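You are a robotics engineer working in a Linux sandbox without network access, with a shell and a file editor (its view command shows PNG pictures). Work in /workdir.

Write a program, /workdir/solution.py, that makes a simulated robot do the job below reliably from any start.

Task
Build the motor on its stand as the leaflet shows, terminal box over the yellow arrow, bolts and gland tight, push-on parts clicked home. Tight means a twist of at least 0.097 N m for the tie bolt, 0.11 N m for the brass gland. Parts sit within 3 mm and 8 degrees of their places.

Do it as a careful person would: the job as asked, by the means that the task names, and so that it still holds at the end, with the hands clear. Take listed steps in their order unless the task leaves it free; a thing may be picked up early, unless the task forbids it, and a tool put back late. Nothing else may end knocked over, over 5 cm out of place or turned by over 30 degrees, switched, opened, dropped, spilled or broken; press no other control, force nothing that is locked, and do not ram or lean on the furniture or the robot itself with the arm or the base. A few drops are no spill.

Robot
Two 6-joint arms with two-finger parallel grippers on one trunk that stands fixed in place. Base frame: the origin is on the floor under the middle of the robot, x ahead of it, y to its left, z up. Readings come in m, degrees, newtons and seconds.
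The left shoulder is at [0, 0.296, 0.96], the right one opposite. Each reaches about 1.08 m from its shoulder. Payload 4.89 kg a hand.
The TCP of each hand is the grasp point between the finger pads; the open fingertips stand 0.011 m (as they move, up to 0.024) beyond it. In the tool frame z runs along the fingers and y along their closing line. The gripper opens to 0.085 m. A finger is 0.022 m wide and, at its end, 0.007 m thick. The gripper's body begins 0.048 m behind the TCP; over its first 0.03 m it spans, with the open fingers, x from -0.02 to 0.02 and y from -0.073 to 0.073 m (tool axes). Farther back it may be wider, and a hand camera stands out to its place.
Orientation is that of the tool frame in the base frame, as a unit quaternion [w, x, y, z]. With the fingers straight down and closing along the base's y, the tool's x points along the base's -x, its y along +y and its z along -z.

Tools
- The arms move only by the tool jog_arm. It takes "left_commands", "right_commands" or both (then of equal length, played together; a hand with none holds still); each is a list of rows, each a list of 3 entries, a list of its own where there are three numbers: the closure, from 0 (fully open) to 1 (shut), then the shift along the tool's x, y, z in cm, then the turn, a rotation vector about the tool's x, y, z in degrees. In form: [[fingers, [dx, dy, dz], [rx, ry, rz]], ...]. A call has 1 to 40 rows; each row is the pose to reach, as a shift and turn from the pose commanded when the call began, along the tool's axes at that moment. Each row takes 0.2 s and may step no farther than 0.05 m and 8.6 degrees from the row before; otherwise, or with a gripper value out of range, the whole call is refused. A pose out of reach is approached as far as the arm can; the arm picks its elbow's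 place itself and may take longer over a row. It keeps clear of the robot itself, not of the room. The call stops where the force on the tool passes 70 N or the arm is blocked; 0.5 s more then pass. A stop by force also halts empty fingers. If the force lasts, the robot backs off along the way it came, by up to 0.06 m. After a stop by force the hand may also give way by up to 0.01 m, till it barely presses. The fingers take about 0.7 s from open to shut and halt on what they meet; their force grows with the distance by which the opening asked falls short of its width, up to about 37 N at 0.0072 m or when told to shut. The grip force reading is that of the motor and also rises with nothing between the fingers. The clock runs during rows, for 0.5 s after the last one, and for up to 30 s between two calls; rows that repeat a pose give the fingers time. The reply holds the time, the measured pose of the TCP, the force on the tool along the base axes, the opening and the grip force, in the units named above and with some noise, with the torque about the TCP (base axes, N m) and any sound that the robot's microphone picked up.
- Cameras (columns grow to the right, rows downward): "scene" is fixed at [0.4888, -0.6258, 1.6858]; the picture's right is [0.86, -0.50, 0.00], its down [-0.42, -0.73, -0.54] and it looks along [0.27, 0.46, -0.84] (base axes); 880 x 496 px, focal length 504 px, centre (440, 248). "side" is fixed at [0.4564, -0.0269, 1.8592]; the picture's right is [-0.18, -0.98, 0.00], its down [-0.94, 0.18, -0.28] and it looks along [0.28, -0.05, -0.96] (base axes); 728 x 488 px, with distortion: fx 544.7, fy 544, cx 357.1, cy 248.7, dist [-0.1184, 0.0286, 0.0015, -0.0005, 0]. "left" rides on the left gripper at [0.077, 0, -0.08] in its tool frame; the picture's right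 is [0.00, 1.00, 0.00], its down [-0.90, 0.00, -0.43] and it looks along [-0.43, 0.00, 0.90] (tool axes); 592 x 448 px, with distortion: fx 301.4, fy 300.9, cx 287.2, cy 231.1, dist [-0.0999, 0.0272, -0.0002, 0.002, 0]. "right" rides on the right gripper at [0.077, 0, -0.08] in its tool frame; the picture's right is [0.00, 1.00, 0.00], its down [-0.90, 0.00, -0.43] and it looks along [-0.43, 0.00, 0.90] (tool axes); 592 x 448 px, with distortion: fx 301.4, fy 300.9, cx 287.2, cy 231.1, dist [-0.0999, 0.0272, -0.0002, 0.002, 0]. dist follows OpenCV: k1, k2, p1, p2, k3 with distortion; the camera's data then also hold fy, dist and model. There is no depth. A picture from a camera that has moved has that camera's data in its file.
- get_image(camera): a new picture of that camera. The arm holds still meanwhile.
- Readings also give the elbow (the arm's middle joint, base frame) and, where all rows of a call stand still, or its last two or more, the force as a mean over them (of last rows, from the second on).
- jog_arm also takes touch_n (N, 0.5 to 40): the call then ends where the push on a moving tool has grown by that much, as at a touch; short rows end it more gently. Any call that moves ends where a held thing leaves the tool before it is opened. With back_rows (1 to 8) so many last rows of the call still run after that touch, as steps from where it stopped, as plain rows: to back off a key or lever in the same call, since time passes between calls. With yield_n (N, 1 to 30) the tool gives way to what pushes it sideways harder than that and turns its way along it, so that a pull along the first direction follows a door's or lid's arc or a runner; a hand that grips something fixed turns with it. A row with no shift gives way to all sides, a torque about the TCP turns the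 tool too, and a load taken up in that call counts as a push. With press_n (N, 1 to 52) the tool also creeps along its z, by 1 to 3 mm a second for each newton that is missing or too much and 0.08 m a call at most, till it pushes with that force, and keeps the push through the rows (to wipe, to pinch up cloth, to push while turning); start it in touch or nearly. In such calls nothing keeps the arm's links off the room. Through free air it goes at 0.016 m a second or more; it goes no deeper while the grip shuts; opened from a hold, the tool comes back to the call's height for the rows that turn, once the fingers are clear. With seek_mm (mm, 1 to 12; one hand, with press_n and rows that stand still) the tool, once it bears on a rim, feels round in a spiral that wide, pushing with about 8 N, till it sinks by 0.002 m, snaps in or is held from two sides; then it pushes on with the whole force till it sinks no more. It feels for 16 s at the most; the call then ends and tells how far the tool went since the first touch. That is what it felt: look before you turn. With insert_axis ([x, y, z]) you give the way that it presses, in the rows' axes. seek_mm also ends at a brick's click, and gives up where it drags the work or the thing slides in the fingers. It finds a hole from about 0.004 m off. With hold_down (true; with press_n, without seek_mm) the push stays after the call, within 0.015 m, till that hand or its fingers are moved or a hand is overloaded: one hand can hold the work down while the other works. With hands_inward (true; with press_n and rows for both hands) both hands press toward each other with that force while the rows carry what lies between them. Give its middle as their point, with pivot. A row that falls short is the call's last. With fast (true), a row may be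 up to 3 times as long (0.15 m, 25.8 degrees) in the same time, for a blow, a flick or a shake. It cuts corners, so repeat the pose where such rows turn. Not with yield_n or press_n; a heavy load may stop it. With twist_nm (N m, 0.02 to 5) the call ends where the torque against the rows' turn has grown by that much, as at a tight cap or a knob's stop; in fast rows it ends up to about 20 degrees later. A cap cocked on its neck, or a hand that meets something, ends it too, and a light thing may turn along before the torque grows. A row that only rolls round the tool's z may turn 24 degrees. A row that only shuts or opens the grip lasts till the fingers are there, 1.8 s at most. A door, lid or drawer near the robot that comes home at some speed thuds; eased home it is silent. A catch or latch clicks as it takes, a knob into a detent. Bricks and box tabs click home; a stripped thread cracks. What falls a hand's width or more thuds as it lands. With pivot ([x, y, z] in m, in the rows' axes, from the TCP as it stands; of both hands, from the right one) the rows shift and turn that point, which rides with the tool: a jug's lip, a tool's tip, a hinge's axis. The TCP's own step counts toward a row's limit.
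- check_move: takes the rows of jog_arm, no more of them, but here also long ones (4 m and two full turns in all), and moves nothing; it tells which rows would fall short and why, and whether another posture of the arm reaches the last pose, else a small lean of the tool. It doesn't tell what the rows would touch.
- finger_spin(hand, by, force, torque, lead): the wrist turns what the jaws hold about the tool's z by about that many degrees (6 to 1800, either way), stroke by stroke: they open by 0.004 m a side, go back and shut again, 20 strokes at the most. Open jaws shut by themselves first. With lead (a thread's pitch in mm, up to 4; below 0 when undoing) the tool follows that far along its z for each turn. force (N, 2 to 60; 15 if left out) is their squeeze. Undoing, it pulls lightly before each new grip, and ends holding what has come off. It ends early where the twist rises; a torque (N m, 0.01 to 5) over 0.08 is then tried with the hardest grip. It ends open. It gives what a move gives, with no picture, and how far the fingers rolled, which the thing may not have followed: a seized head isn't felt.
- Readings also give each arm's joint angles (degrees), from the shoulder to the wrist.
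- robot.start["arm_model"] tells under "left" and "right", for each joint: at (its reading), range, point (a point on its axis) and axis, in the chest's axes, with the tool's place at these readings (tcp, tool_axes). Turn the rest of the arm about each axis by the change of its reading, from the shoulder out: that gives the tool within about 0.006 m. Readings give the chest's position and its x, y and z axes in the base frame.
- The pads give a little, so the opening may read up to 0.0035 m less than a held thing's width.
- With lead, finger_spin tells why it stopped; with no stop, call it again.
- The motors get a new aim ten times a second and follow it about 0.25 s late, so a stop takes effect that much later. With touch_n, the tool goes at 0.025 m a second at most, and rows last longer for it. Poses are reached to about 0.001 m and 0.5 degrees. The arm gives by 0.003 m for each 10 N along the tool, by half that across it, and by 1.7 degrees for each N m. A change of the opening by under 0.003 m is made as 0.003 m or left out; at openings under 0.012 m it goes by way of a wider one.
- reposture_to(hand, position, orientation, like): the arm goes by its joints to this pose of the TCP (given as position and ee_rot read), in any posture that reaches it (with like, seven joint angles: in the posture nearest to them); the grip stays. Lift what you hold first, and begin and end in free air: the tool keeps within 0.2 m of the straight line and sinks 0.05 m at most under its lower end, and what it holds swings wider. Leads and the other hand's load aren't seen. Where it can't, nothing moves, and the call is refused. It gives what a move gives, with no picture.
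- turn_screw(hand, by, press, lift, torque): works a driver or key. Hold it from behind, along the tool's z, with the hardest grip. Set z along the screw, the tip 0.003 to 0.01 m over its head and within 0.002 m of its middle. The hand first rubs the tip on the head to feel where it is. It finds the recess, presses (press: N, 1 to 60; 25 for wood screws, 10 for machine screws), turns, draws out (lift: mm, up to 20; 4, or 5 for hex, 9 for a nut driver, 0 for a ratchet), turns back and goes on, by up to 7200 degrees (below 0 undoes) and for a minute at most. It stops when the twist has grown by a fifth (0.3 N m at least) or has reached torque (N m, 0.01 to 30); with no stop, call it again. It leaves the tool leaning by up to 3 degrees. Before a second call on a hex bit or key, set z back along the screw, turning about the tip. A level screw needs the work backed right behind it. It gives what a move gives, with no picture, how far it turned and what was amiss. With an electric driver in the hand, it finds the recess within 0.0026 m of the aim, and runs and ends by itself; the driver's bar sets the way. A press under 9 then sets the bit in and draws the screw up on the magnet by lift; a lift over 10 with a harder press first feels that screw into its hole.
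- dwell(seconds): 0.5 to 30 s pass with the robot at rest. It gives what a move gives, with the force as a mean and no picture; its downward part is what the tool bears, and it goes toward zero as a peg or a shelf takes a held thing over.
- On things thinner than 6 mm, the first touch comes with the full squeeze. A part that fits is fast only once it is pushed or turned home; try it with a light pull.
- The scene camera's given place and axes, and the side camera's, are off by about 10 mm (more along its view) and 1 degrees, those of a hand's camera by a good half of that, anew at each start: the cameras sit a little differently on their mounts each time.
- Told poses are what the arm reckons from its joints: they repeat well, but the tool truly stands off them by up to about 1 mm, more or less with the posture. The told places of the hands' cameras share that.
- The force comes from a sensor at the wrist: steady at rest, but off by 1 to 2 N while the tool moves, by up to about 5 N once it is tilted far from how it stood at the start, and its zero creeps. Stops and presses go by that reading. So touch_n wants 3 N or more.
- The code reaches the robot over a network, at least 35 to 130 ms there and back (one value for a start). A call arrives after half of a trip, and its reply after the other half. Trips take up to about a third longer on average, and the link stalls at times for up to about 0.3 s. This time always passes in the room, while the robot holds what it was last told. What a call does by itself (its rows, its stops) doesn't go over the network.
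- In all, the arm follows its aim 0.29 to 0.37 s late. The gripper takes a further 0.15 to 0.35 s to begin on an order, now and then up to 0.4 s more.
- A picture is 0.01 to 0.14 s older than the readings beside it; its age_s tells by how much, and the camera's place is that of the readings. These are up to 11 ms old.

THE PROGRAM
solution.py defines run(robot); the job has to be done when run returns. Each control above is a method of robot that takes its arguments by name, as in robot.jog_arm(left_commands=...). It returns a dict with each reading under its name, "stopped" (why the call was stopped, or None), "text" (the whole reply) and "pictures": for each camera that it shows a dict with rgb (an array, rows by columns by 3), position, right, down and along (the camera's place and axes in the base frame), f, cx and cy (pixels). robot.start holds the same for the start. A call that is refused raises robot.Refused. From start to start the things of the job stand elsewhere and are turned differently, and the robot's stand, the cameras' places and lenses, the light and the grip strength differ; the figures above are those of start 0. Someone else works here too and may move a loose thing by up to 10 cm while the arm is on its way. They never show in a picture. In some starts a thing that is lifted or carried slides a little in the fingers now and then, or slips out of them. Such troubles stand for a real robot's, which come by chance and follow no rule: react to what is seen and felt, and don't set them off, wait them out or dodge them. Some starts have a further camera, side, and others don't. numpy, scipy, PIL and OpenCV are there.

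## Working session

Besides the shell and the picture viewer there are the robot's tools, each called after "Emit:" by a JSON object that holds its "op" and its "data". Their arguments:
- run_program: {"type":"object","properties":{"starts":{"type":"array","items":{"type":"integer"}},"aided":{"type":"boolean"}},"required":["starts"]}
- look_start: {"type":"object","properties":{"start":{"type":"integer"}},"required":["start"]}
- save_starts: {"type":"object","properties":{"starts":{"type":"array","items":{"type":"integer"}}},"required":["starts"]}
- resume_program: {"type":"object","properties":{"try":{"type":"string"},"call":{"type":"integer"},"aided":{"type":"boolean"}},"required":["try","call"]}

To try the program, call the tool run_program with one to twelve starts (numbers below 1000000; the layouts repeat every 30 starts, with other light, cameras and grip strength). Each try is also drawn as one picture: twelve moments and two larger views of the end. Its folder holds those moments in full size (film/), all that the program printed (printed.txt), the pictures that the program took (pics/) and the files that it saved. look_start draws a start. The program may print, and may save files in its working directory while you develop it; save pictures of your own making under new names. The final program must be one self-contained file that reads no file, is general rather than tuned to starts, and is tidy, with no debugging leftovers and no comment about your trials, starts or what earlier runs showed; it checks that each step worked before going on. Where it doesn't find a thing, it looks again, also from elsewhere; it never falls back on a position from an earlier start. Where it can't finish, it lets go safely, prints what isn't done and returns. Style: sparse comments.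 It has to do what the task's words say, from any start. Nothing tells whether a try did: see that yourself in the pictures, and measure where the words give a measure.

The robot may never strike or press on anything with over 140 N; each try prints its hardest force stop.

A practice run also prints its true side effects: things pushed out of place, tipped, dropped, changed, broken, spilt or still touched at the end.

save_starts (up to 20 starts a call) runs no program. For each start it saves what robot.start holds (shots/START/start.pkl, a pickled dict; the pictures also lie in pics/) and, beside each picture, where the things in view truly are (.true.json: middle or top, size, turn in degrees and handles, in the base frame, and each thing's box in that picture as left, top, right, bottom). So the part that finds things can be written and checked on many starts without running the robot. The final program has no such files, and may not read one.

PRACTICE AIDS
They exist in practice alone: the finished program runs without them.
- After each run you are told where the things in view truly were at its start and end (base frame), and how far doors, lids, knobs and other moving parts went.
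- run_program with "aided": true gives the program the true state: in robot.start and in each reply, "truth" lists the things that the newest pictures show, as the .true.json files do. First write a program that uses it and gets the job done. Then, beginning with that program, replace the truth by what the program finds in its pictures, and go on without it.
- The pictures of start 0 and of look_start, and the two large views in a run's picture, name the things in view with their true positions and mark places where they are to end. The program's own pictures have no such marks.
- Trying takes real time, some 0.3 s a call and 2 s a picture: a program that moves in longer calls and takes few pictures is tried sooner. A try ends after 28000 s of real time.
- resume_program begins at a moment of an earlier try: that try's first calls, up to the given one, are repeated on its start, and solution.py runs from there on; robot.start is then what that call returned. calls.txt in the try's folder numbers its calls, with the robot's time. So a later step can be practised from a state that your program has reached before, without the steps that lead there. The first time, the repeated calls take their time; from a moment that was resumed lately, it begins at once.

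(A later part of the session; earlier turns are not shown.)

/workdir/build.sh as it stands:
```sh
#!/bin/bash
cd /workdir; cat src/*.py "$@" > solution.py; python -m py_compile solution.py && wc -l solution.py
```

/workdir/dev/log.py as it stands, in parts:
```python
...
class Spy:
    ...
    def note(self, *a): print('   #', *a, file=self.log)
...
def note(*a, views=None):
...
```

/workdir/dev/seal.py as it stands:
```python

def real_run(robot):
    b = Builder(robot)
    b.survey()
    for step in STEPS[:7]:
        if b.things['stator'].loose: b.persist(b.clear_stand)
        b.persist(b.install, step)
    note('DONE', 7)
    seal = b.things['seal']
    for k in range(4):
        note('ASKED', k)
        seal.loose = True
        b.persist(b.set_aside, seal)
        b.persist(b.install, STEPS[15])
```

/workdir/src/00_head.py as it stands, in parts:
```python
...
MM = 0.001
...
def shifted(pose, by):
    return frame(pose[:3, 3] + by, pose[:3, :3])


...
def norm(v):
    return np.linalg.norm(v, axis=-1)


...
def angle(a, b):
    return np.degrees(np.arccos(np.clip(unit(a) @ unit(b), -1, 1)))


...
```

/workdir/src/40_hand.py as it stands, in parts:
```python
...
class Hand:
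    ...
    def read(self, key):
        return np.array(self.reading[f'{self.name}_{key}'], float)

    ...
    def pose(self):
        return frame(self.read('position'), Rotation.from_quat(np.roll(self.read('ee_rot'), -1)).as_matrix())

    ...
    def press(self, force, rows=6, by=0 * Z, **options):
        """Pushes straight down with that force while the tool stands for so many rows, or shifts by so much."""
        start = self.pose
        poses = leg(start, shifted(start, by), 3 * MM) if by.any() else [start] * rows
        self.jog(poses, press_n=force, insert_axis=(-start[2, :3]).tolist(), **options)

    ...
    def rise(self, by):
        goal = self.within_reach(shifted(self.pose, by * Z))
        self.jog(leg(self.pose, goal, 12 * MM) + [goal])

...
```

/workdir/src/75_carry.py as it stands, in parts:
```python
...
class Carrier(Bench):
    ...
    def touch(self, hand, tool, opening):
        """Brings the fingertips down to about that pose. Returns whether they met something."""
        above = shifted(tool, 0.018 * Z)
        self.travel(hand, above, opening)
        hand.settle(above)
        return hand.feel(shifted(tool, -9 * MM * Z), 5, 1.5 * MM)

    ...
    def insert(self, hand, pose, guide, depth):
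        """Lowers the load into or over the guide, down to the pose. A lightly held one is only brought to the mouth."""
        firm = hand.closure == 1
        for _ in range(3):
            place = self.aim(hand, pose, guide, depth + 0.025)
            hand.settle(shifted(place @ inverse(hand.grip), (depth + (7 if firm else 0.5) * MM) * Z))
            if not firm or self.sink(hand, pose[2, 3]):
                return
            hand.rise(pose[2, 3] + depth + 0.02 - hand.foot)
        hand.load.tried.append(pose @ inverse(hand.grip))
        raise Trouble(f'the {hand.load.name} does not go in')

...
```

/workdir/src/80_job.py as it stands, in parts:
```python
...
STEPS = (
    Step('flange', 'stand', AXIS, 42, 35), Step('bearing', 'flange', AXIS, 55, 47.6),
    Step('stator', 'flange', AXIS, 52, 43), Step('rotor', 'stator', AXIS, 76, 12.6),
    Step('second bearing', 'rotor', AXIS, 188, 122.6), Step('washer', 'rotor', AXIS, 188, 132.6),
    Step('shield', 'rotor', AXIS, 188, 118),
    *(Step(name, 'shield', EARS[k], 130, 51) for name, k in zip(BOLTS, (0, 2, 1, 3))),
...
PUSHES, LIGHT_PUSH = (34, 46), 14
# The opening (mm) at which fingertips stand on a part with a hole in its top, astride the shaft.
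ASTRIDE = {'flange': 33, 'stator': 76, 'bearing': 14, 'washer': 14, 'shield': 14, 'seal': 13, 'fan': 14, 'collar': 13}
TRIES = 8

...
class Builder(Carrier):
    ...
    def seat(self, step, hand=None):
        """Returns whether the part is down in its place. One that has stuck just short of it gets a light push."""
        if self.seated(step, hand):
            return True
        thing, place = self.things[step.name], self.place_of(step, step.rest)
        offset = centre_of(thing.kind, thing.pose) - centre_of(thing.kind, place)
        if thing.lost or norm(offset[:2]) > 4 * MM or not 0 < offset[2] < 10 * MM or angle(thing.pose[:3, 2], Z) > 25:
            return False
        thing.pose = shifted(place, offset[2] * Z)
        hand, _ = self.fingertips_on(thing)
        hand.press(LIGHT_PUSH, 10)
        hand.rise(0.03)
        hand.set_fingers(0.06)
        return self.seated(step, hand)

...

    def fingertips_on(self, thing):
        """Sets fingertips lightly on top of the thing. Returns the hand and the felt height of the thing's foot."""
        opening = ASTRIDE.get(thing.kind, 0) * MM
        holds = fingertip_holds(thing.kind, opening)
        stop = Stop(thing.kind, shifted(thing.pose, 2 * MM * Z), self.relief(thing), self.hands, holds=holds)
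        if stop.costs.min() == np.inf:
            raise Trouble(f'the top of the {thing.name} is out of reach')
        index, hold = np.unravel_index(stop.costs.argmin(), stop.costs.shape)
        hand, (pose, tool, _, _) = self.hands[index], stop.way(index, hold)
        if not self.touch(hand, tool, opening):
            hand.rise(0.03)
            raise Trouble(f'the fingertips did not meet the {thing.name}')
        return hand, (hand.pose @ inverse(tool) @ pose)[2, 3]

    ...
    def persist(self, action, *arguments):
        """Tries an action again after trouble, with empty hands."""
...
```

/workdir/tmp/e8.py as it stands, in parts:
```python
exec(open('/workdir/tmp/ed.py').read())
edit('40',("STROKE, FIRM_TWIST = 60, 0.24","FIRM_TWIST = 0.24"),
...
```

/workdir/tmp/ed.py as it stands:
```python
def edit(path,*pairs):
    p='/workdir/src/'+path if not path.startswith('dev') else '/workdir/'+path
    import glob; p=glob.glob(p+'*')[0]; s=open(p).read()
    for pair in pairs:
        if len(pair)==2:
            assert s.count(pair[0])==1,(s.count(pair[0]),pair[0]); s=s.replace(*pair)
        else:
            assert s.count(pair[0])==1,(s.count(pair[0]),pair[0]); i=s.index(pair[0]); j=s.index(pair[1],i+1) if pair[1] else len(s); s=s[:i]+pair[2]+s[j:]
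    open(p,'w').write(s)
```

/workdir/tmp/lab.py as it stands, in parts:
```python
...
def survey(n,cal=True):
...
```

```bash
cd /workdir && cp -r src tmp/src_v2 && python - <<'E'
exec(open('/workdir/tmp/ed.py').read())
edit('80',
("'seal': 13, 'fan'", "'seal': 15, 'fan'"),
("TRIES = 8", "TRIES = 12"),
('''One that has stuck just short of it gets a light push."""''', '''One that has stuck short of it gets a light push."""'''),
('''        if thing.lost or norm(offset[:2]) > 4 * MM or not 0 < offset[2] < 10 * MM or angle(thing.pose[:3, 2], Z) > 25:
            return False
        thing.pose = shifted(place, offset[2] * Z)
        hand, _ = self.fingertips_on(thing)
        hand.press(LIGHT_PUSH, 10)
        hand.rise(0.03)
''','''        highest = (step.mouth - step.rest + 4 if thing.kind == 'seal' else 10) * MM
        if thing.lost or norm(offset[:2]) > 4 * MM or not 0 < offset[2] < highest or angle(thing.pose[:3, 2], Z) > 30:
            return False
        thing.pose = shifted(place, offset[2] * Z)
        hand, _ = self.fingertips_on(thing, may_give=True)
        hand.press(LIGHT_PUSH, 10 + int(offset[2] / (4 * MM)))
        hand.rise(offset[2] + 0.025)
'''),
("def fingertips_on(self, thing):", "def fingertips_on(self, thing, may_give=False):"),
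("        if not self.touch(hand, tool, opening):\n", "        if not self.touch(hand, tool, opening) and not may_give:\n"),
)
edit('75', ("(7 if firm else 0.5) * MM", "(7 if firm else MOUTH) * MM"))
open('/workdir/dev/seal.py','w').write('''
MOUTH = 0.5
def real_run(robot):
    global MOUTH
    b = Builder(robot)
    b.survey()
    for step in STEPS[:7]:
        if b.things['stator'].loose: b.persist(b.clear_stand)
        b.persist(b.install, step)
    note('DONE', 7)
    seal = b.things['seal']
    for k in range(4):
        MOUTH = (0.5, -1.0)[k % 2]
        note('ASKED', k, MOUTH)
        seal.loose = True
        b.persist(b.set_aside, seal)
        note('ASIDE')
        b.persist(b.install, STEPS[15])
''')
E
./build.sh dev/log.py dev/seal.py
```

```text
2162 solution.py
```

Emit:
{"op": "run_program", "data": {"starts": [100,104,114,116,122,130], "aided": true}}

```text
start 100: the program ran to its end; ended at 1422 s after 643 calls; force stops 0; side effects: none; picture: runs/047_start100/film.png
truly, at the start (base frame, m): motor flange middle [0.669, 0.178, 0.735], turned -97.0 degrees; stator frame middle [0.954, 0.302, 0.765], turned -25.0 degrees; rear shield middle [0.744, 0.397, 0.738], turned -25.0 degrees; small rotor middle [0.749, -0.081, 0.757], turned 132.0 degrees; sealed bearing middle [0.685, 0.04, 0.752], turned -90.0 degrees; sealed bearing middle [0.685, -0.02, 0.752], turned -90.0 degrees; preload washer middle [0.685, -0.08, 0.749], turned -90.0 degrees; shaft seal middle [0.685, -0.135, 0.751], turned -90.0 degrees; motor capacitor middle [0.626, -0.174, 0.753], turned -50.0 degrees; terminal block middle [0.749, 0.036, 0.752], turned 93.0 degrees; tie bolt middle [0.87, -0.04, 0.784], turned -90.0 degrees; tie bolt middle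 [0.87, -0.088, 0.784], turned -90.0 degrees; tie bolt middle [0.87, -0.136, 0.784], turned -90.0 degrees; tie bolt middle [0.87, -0.184, 0.784], turned -90.0 degrees; brass gland middle [0.673, -0.281, 0.735], turned 118.0 degrees; terminal box lid middle [0.974, 0.07, 0.736], turned -74.0 degrees
truly, at the end (base frame, m): motor flange middle [0.82, 0.2, 0.77], turned -90.0 degrees; stator frame middle [0.798, 0.219, 0.808], turned -91.0 degrees; rear shield middle [0.82, 0.2, 0.856], turned -1.0 degrees; small rotor middle [0.82, 0.2, 0.825], turned 101.0 degrees; sealed bearing middle [0.82, 0.2, 0.778], turned -45.0 degrees; sealed bearing middle [0.82, 0.2, 0.853], turned -64.0 degrees; preload washer middle [0.82, 0.2, 0.86], turned -60.0 degrees; shaft seal middle [0.82, 0.2, 0.873], turned 131.0 degrees; motor capacitor middle [0.626, -0.174, 0.753], turned -50.0 degrees; terminal block middle [0.747, 0.032, 0.752], turned 93.0 degrees; tie bolt middle [0.868, -0.044, 0.784], turned -90.0 degrees; tie bolt middle [0.868, -0.092, 0.784], turned -90.0 degrees; tie bolt middle [0.868, -0.14, 0.784], turned -90.0 degrees; tie bolt middle [0.868, -0.189, 0.784], turned -90.0 degrees; brass gland middle [0.673, -0.281, 0.735], turned 118.0 degrees; terminal box lid middle [0.787, 0.502, 0.736], turned -60.0 degrees
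Trouble: the bearing slipped out of the fingers.
Trouble: the seal is not in its place.

start 104: the program ran to its end; ended at 1444 s after 632 calls; force stops 0; side effects: none; picture: runs/047_start104/film.png
truly, at the start (base frame, m): motor flange middle [0.788, 0.313, 0.735], turned -92.0 degrees; stator frame middle [0.993, 0.344, 0.765], turned 174.0 degrees; rear shield middle [0.759, 0.497, 0.738], turned 151.0 degrees; small rotor middle [0.769, -0.031, 0.757], turned -167.0 degrees; sealed bearing middle [0.706, -0.012, 0.752], turned -85.0 degrees; sealed bearing middle [0.711, -0.072, 0.752], turned -85.0 degrees; preload washer middle [0.716, -0.132, 0.749], turned -85.0 degrees; shaft seal middle [0.72, -0.187, 0.751], turned -85.0 degrees; motor capacitor middle [1.008, 0.001, 0.753], turned -31.0 degrees; terminal block middle [1.054, 0.069, 0.742], turned 146.0 degrees; tie bolt middle [0.897, -0.076, 0.784], turned -85.0 degrees; tie bolt middle [0.901, -0.124, 0.784], turned -85.0 degrees; tie bolt middle [0.905, -0.172, 0.784], turned -85.0 degrees; tie bolt middle [0.909, -0.22, 0.784], turned -85.0 degrees; brass gland middle [0.81, -0.184, 0.745], turned -116.0 degrees; terminal box lid middle [0.719, 0.103, 0.736], turned -69.0 degrees
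truly, at the end (base frame, m): motor flange middle [0.87, 0.15, 0.77], turned -90.0 degrees; stator frame middle [0.847, 0.169, 0.808], turned -90.0 degrees; rear shield middle [0.869, 0.15, 0.856], turned 90.0 degrees; small rotor middle [0.87, 0.15, 0.825], turned -175.0 degrees; sealed bearing middle [0.87, 0.15, 0.778], turned -75.0 degrees; sealed bearing middle [0.87, 0.15, 0.853], turned -30.0 degrees; preload washer middle [0.87, 0.149, 0.86], turned -76.0 degrees; shaft seal middle [0.869, 0.15, 0.873], turned 82.0 degrees; motor capacitor middle [1.008, 0.001, 0.753], turned -31.0 degrees; terminal block middle [0.856, 0.412, 0.741], turned 0.0 degrees; tie bolt middle [0.897, -0.076, 0.784], turned -85.0 degrees; tie bolt middle [0.901, -0.124, 0.784], turned -85.0 degrees; tie bolt middle [0.905, -0.172, 0.784], turned -85.0 degrees; tie bolt middle [0.909, -0.22, 0.784], turned -85.0 degrees; brass gland middle [0.81, -0.184, 0.745], turned -116.0 degrees; terminal box lid middle [0.719, 0.103, 0.736], turned -69.0 degrees
Trouble: the seal is not in its place.

start 114: the program crashed; ended at 2560 s after 1250 calls; force stops 0; side effects: fm bearing0 on the floor; picture: runs/047_start114/film.png
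truly, at the start (base frame, m): motor flange middle [0.752, 0.218, 0.735], turned 161.0 degrees; stator frame middle [0.935, 0.318, 0.765], turned 93.0 degrees; rear shield middle [0.762, 0.441, 0.738], turned 123.0 degrees; small rotor middle [0.831, -0.216, 0.757], turned -168.0 degrees; sealed bearing middle [0.735, -0.06, 0.752], turned -90.0 degrees; sealed bearing middle [0.735, -0.12, 0.752], turned -90.0 degrees; preload washer middle [0.735, -0.18, 0.749], turned -90.0 degrees; shaft seal middle [0.735, -0.235, 0.751], turned -90.0 degrees; motor capacitor middle [1.026, -0.075, 0.753], turned -54.0 degrees; terminal block middle [0.984, -0.069, 0.736], turned -84.0 degrees; tie bolt middle [0.92, -0.14, 0.784], turned -90.0 degrees; tie bolt middle [0.92, -0.188, 0.784], turned -90.0 degrees; tie bolt middle [0.92, -0.236, 0.784], turned -90.0 degrees; tie bolt middle [0.92, -0.284, 0.784], turned -90.0 degrees; brass gland middle [0.668, -0.05, 0.735], turned -95.0 degrees; terminal box lid middle [0.74, 0.034, 0.736], turned 36.0 degrees
truly, at the end (base frame, m): motor flange middle [0.87, 0.1, 0.77], turned -180.0 degrees; stator frame middle [0.848, 0.119, 0.808], turned -90.0 degrees; rear shield middle [0.762, 0.441, 0.738], turned 123.0 degrees; small rotor middle [0.87, 0.1, 0.825], turned 56.0 degrees; sealed bearing middle [2.802, -0.185, 0.016], turned -45.0 degrees; sealed bearing middle [0.87, 0.1, 0.778], turned -75.0 degrees; preload washer middle [0.692, 0.075, 0.727], turned -98.0 degrees; shaft seal middle [0.735, -0.235, 0.751], turned -90.0 degrees; motor capacitor middle [1.026, -0.075, 0.753], turned -54.0 degrees; terminal block middle [0.984, -0.069, 0.736], turned -84.0 degrees; tie bolt middle [0.92, -0.14, 0.784], turned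 -90.0 degrees; tie bolt middle [0.92, -0.188, 0.784], turned -90.0 degrees; tie bolt middle [0.92, -0.236, 0.784], turned -90.0 degrees; tie bolt middle [0.92, -0.284, 0.784], turned -90.0 degrees; brass gland middle [0.668, -0.05, 0.735], turned -95.0 degrees; terminal box lid middle [0.74, 0.034, 0.736], turned 36.0 degrees
Trouble: the bearing slipped out of the fingers.
Trouble: there is no way to move the second bearing.
Trouble: the fingers did not close on the stator.
Trouble: the second bearing is not to be found.
Trouble: the second bearing is not to be found.
Trouble: the second bearing is not to be found.
Trouble: the second bearing is not to be found.
Trouble: the second bearing is not to be found.
Trouble: the second bearing is not to be found.
Trouble: the second bearing is not to be found.
Trouble: the second bearing is not to be found.
Trouble: the second bearing is not to be found.
Trouble: the second bearing is not to be found.
Trouble: the second bearing is not to be found.
Trouble: the second bearing is not to be found.
Traceback (most recent call last):
  File "solution.py", line 2142, in run
    real_run(spy)
    ~~~~~~~~^^^^^
  File "solution.py", line 2153, in real_run
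    b.persist(b.install, step)
    ~~~~~~~~~^^^^^^^^^^^^^^^^^
  File "solution.py", line 2017, in persist
    raise Trouble(reason)
<run_path>.Trouble: the second bearing is not to be found

start 116: the program ran to its end; ended at 1346 s after 598 calls; force stops 0; side effects: none; picture: runs/047_start116/film.png
truly, at the start (base frame, m): motor flange middle [0.744, 0.273, 0.735], turned 13.0 degrees; stator frame middle [1.018, 0.239, 0.765], turned -5.0 degrees; rear shield middle [0.708, 0.458, 0.738], turned 81.0 degrees; small rotor middle [0.972, -0.304, 0.813], turned 7.0 degrees; sealed bearing middle [0.735, -0.11, 0.752], turned -90.0 degrees; sealed bearing middle [0.735, -0.17, 0.752], turned -90.0 degrees; preload washer middle [0.735, -0.23, 0.749], turned -90.0 degrees; shaft seal middle [0.735, -0.285, 0.751], turned -90.0 degrees; motor capacitor middle [0.9, 0.187, 0.753], turned -69.0 degrees; terminal block middle [0.743, -0.356, 0.752], turned 108.0 degrees; tie bolt middle [0.92, -0.19, 0.784], turned -90.0 degrees; tie bolt middle [0.92, -0.238, 0.784], turned -90.0 degrees; tie bolt middle [0.92, -0.286, 0.784], turned -90.0 degrees; tie bolt middle [0.92, -0.334, 0.784], turned -90.0 degrees; brass gland middle [0.677, -0.277, 0.735], turned -113.0 degrees; terminal box lid middle [0.803, -0.309, 0.746], turned -50.0 degrees
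truly, at the end (base frame, m): motor flange middle [0.87, 0.05, 0.77], turned 0.0 degrees; stator frame middle [0.848, 0.069, 0.808], turned -90.0 degrees; rear shield middle [0.871, 0.049, 0.856], turned 90.0 degrees; small rotor middle [0.87, 0.05, 0.825], turned 38.0 degrees; sealed bearing middle [0.87, 0.05, 0.778], turned -75.0 degrees; sealed bearing middle [0.871, 0.05, 0.853], turned -68.0 degrees; preload washer middle [0.87, 0.049, 0.86], turned -57.0 degrees; shaft seal middle [0.87, 0.05, 0.873], turned -152.0 degrees; motor capacitor middle [0.9, 0.187, 0.753], turned -69.0 degrees; terminal block middle [0.743, -0.356, 0.752], turned 108.0 degrees; tie bolt middle [0.92, -0.19, 0.784], turned -90.0 degrees; tie bolt middle [0.92, -0.238, 0.784], turned -90.0 degrees; tie bolt middle [0.92, -0.286, 0.784], turned -90.0 degrees; tie bolt middle [0.92, -0.334, 0.784], turned -90.0 degrees; brass gland middle [0.677, -0.277, 0.735], turned -113.0 degrees; terminal box lid middle [0.803, -0.309, 0.746], turned -50.0 degrees
Trouble: the fingers did not close on the shield.
Trouble: the seal is not in its place.

start 122: the program ran to its end; ended at 1454 s after 644 calls; force stops 0; side effects: none; picture: runs/047_start122/film.png
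truly, at the start (base frame, m): motor flange middle [0.814, 0.276, 0.735], turned -21.0 degrees; stator frame middle [1.004, 0.255, 0.765], turned 80.0 degrees; rear shield middle [0.721, 0.441, 0.738], turned -104.0 degrees; small rotor middle [0.778, 0.056, 0.813], turned -155.0 degrees; sealed bearing middle [0.727, -0.095, 0.752], turned -91.0 degrees; sealed bearing middle [0.726, -0.155, 0.752], turned -91.0 degrees; preload washer middle [0.726, -0.215, 0.749], turned -91.0 degrees; shaft seal middle [0.725, -0.27, 0.751], turned -91.0 degrees; motor capacitor middle [0.704, 0.04, 0.753], turned -129.0 degrees; terminal block middle [0.729, -0.314, 0.752], turned -92.0 degrees; tie bolt middle [0.911, -0.177, 0.784], turned -91.0 degrees; tie bolt middle [0.911, -0.225, 0.784], turned -91.0 degrees; tie bolt middle [0.91, -0.273, 0.784], turned -91.0 degrees; tie bolt middle [0.909, -0.321, 0.784], turned -91.0 degrees; brass gland middle [0.844, -0.08, 0.745], turned 179.0 degrees; terminal box lid middle [0.699, -0.428, 0.736], turned 152.0 degrees
truly, at the end (base frame, m): motor flange middle [0.87, 0.049, 0.77], turned 0.0 degrees; stator frame middle [0.848, 0.068, 0.808], turned -90.0 degrees; rear shield middle [0.87, 0.05, 0.856], turned -180.0 degrees; small rotor middle [0.87, 0.049, 0.825], turned -156.0 degrees; sealed bearing middle [0.87, 0.049, 0.778], turned -75.0 degrees; sealed bearing middle [0.87, 0.049, 0.853], turned -43.0 degrees; preload washer middle [0.87, 0.049, 0.86], turned -58.0 degrees; shaft seal middle [0.87, 0.049, 0.873], turned -10.0 degrees; motor capacitor middle [0.704, 0.04, 0.753], turned -129.0 degrees; terminal block middle [0.729, -0.314, 0.752], turned -92.0 degrees; tie bolt middle [0.911, -0.177, 0.784],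 turned -91.0 degrees; tie bolt middle [0.911, -0.225, 0.784], turned -91.0 degrees; tie bolt middle [0.91, -0.273, 0.784], turned -91.0 degrees; tie bolt middle [0.909, -0.321, 0.784], turned -91.0 degrees; brass gland middle [0.844, -0.08, 0.745], turned 179.0 degrees; terminal box lid middle [0.699, -0.428, 0.736], turned 152.0 degrees
Trouble: the fingers did not close on the stator.
Trouble: the seal is not in its place.

start 130: the program ran to its end; ended at 1421 s after 639 calls; force stops 0; side effects: none; picture: runs/047_start130/film.png
truly, at the start (base frame, m): motor flange middle [0.669, 0.179, 0.735], turned -97.0 degrees; stator frame middle [0.954, 0.302, 0.765], turned -25.0 degrees; rear shield middle [0.744, 0.397, 0.738], turned -25.0 degrees; small rotor middle [0.749, -0.081, 0.757], turned 132.0 degrees; sealed bearing middle [0.685, 0.04, 0.752], turned -90.0 degrees; sealed bearing middle [0.685, -0.02, 0.752], turned -90.0 degrees; preload washer middle [0.685, -0.08, 0.749], turned -90.0 degrees; shaft seal middle [0.685, -0.135, 0.751], turned -90.0 degrees; motor capacitor middle [0.626, -0.174, 0.753], turned -50.0 degrees; terminal block middle [0.749, 0.036, 0.752], turned 93.0 degrees; tie bolt middle [0.87, -0.04, 0.784], turned -90.0 degrees; tie bolt middle [0.87, -0.088, 0.784], turned -90.0 degrees; tie bolt middle [0.87, -0.136, 0.784], turned -90.0 degrees; tie bolt middle [0.87, -0.184, 0.784], turned -90.0 degrees; brass gland middle [0.673, -0.281, 0.735], turned 118.0 degrees; terminal box lid middle [0.974, 0.07, 0.736], turned -74.0 degrees
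truly, at the end (base frame, m): motor flange middle [0.82, 0.2, 0.77], turned -90.0 degrees; stator frame middle [0.798, 0.219, 0.808], turned -90.0 degrees; rear shield middle [0.82, 0.2, 0.856], turned 0.0 degrees; small rotor middle [0.82, 0.2, 0.825], turned 101.0 degrees; sealed bearing middle [0.82, 0.2, 0.778], turned -69.0 degrees; sealed bearing middle [0.82, 0.2, 0.853], turned -30.0 degrees; preload washer middle [0.821, 0.2, 0.86], turned -148.0 degrees; shaft seal middle [0.82, 0.2, 0.873], turned -45.0 degrees; motor capacitor middle [0.626, -0.174, 0.753], turned -50.0 degrees; terminal block middle [0.749, 0.035, 0.752], turned 93.0 degrees; tie bolt middle [0.87, -0.04, 0.784], turned -90.0 degrees; tie bolt middle [0.87, -0.088, 0.784], turned -90.0 degrees; tie bolt middle [0.87, -0.136, 0.784], turned -90.0 degrees; tie bolt middle [0.87, -0.184, 0.784], turned -90.0 degrees; brass gland middle [0.673, -0.281, 0.735], turned 118.0 degrees; terminal box lid middle [0.788, 0.502, 0.736], turned -60.0 degrees
Trouble: the bearing slipped out of the fingers.
Trouble: the seal sits badly in the fingers.
Trouble: the seal sits badly in the fingers.
```

```bash
cd /workdir; ls; ls src dev; md5sum solution.py tmp/final_v2.py; diff -r src tmp/src_v2; cat nt.sh; cat dev/seal.py
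```

```text
__pycache__
build.sh
dev
final.sh
lg.sh
nt.sh
pics
runs
shots
solution.py
src
src_old
src_prev
start0
tmp
tr.sh
dev:
base.py
drag.py
drop.py
e1.py
e2.py
e3.py
kin.py
log.py
r.py
seal.py
short.py
strip.py
stuck.py
survey.py

src:
00_head.py
10_solids.py
20_parts.py
30_vision.py
35_calib.py
40_hand.py
50_find.py
60_plan.py
70_cell.py
75_carry.py
80_job.py
4e24af036a02be01829d9ec83cc49d53  solution.py
3b43381bffba2bb6b080253e1097c421  tmp/final_v2.py
diff -r src/75_carry.py tmp/src_v2/75_carry.py
234c234
<             hand.settle(shifted(place @ inverse(hand.grip), (depth + (7 if firm else MOUTH) * MM) * Z))
---
>             hand.settle(shifted(place @ inverse(hand.grip), (depth + (7 if firm else 0.5) * MM) * Z))
diff -r src/80_job.py tmp/src_v2/80_job.py
26,27c26,27
< ASTRIDE = {'flange': 33, 'stator': 76, 'bearing': 14, 'washer': 14, 'shield': 14, 'seal': 15, 'fan': 14, 'collar': 13}
< TRIES = 12
---
> ASTRIDE = {'flange': 33, 'stator': 76, 'bearing': 14, 'washer': 14, 'shield': 14, 'seal': 13, 'fan': 14, 'collar': 13}
> TRIES = 8
79c79
<         """Returns whether the part is down in its place. One that has stuck short of it gets a light push."""
---
>         """Returns whether the part is down in its place. One that has stuck just short of it gets a light push."""
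84,85c84
<         highest = (step.mouth - step.rest + 4 if thing.kind == 'seal' else 10) * MM
<         if thing.lost or norm(offset[:2]) > 4 * MM or not 0 < offset[2] < highest or angle(thing.pose[:3, 2], Z) > 30:
---
>         if thing.lost or norm(offset[:2]) > 4 * MM or not 0 < offset[2] < 10 * MM or angle(thing.pose[:3, 2], Z) > 25:
88,90c87,89
<         hand, _ = self.fingertips_on(thing, may_give=True)
<         hand.press(LIGHT_PUSH, 10 + int(offset[2] / (4 * MM)))
<         hand.rise(offset[2] + 0.025)
---
>         hand, _ = self.fingertips_on(thing)
>         hand.press(LIGHT_PUSH, 10)
>         hand.rise(0.03)
119c118
<     def fingertips_on(self, thing, may_give=False):
---
>     def fingertips_on(self, thing):
128c127
<         if not self.touch(hand, tool, opening) and not may_give:
---
>         if not self.touch(hand, tool, opening):
#!/bin/bash
# notes of the newest run of a start: nt.sh START [regex] [width]
grep -E "${2:-#|heard}" $(ls -d /workdir/runs/*_start$1 | tail -1)/log.txt | grep -v '# saved' | sed -E 's/  +/ /g; s/jog_arm //; s/, .insert_axis.: \[[^]]*\]//; s/ true \[[^]]*\]//; s/\[ /[/g; s/ \]/]/g; s/^ # //; s/est-true/e/' | cut -c1-${3:-200}

MOUTH = 0.5
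def real_run(robot):
    global MOUTH
    b = Builder(robot)
    b.survey()
    for step in STEPS[:7]:
        if b.things['stator'].loose: b.persist(b.clear_stand)
        b.persist(b.install, step)
    note('DONE', 7)
    seal = b.things['seal']
    for k in range(4):
        MOUTH = (0.5, -1.0)[k % 2]
        note('ASKED', k, MOUTH)
        seal.loose = True
        b.persist(b.set_aside, seal)
        note('ASIDE')
        b.persist(b.install, STEPS[15])
```

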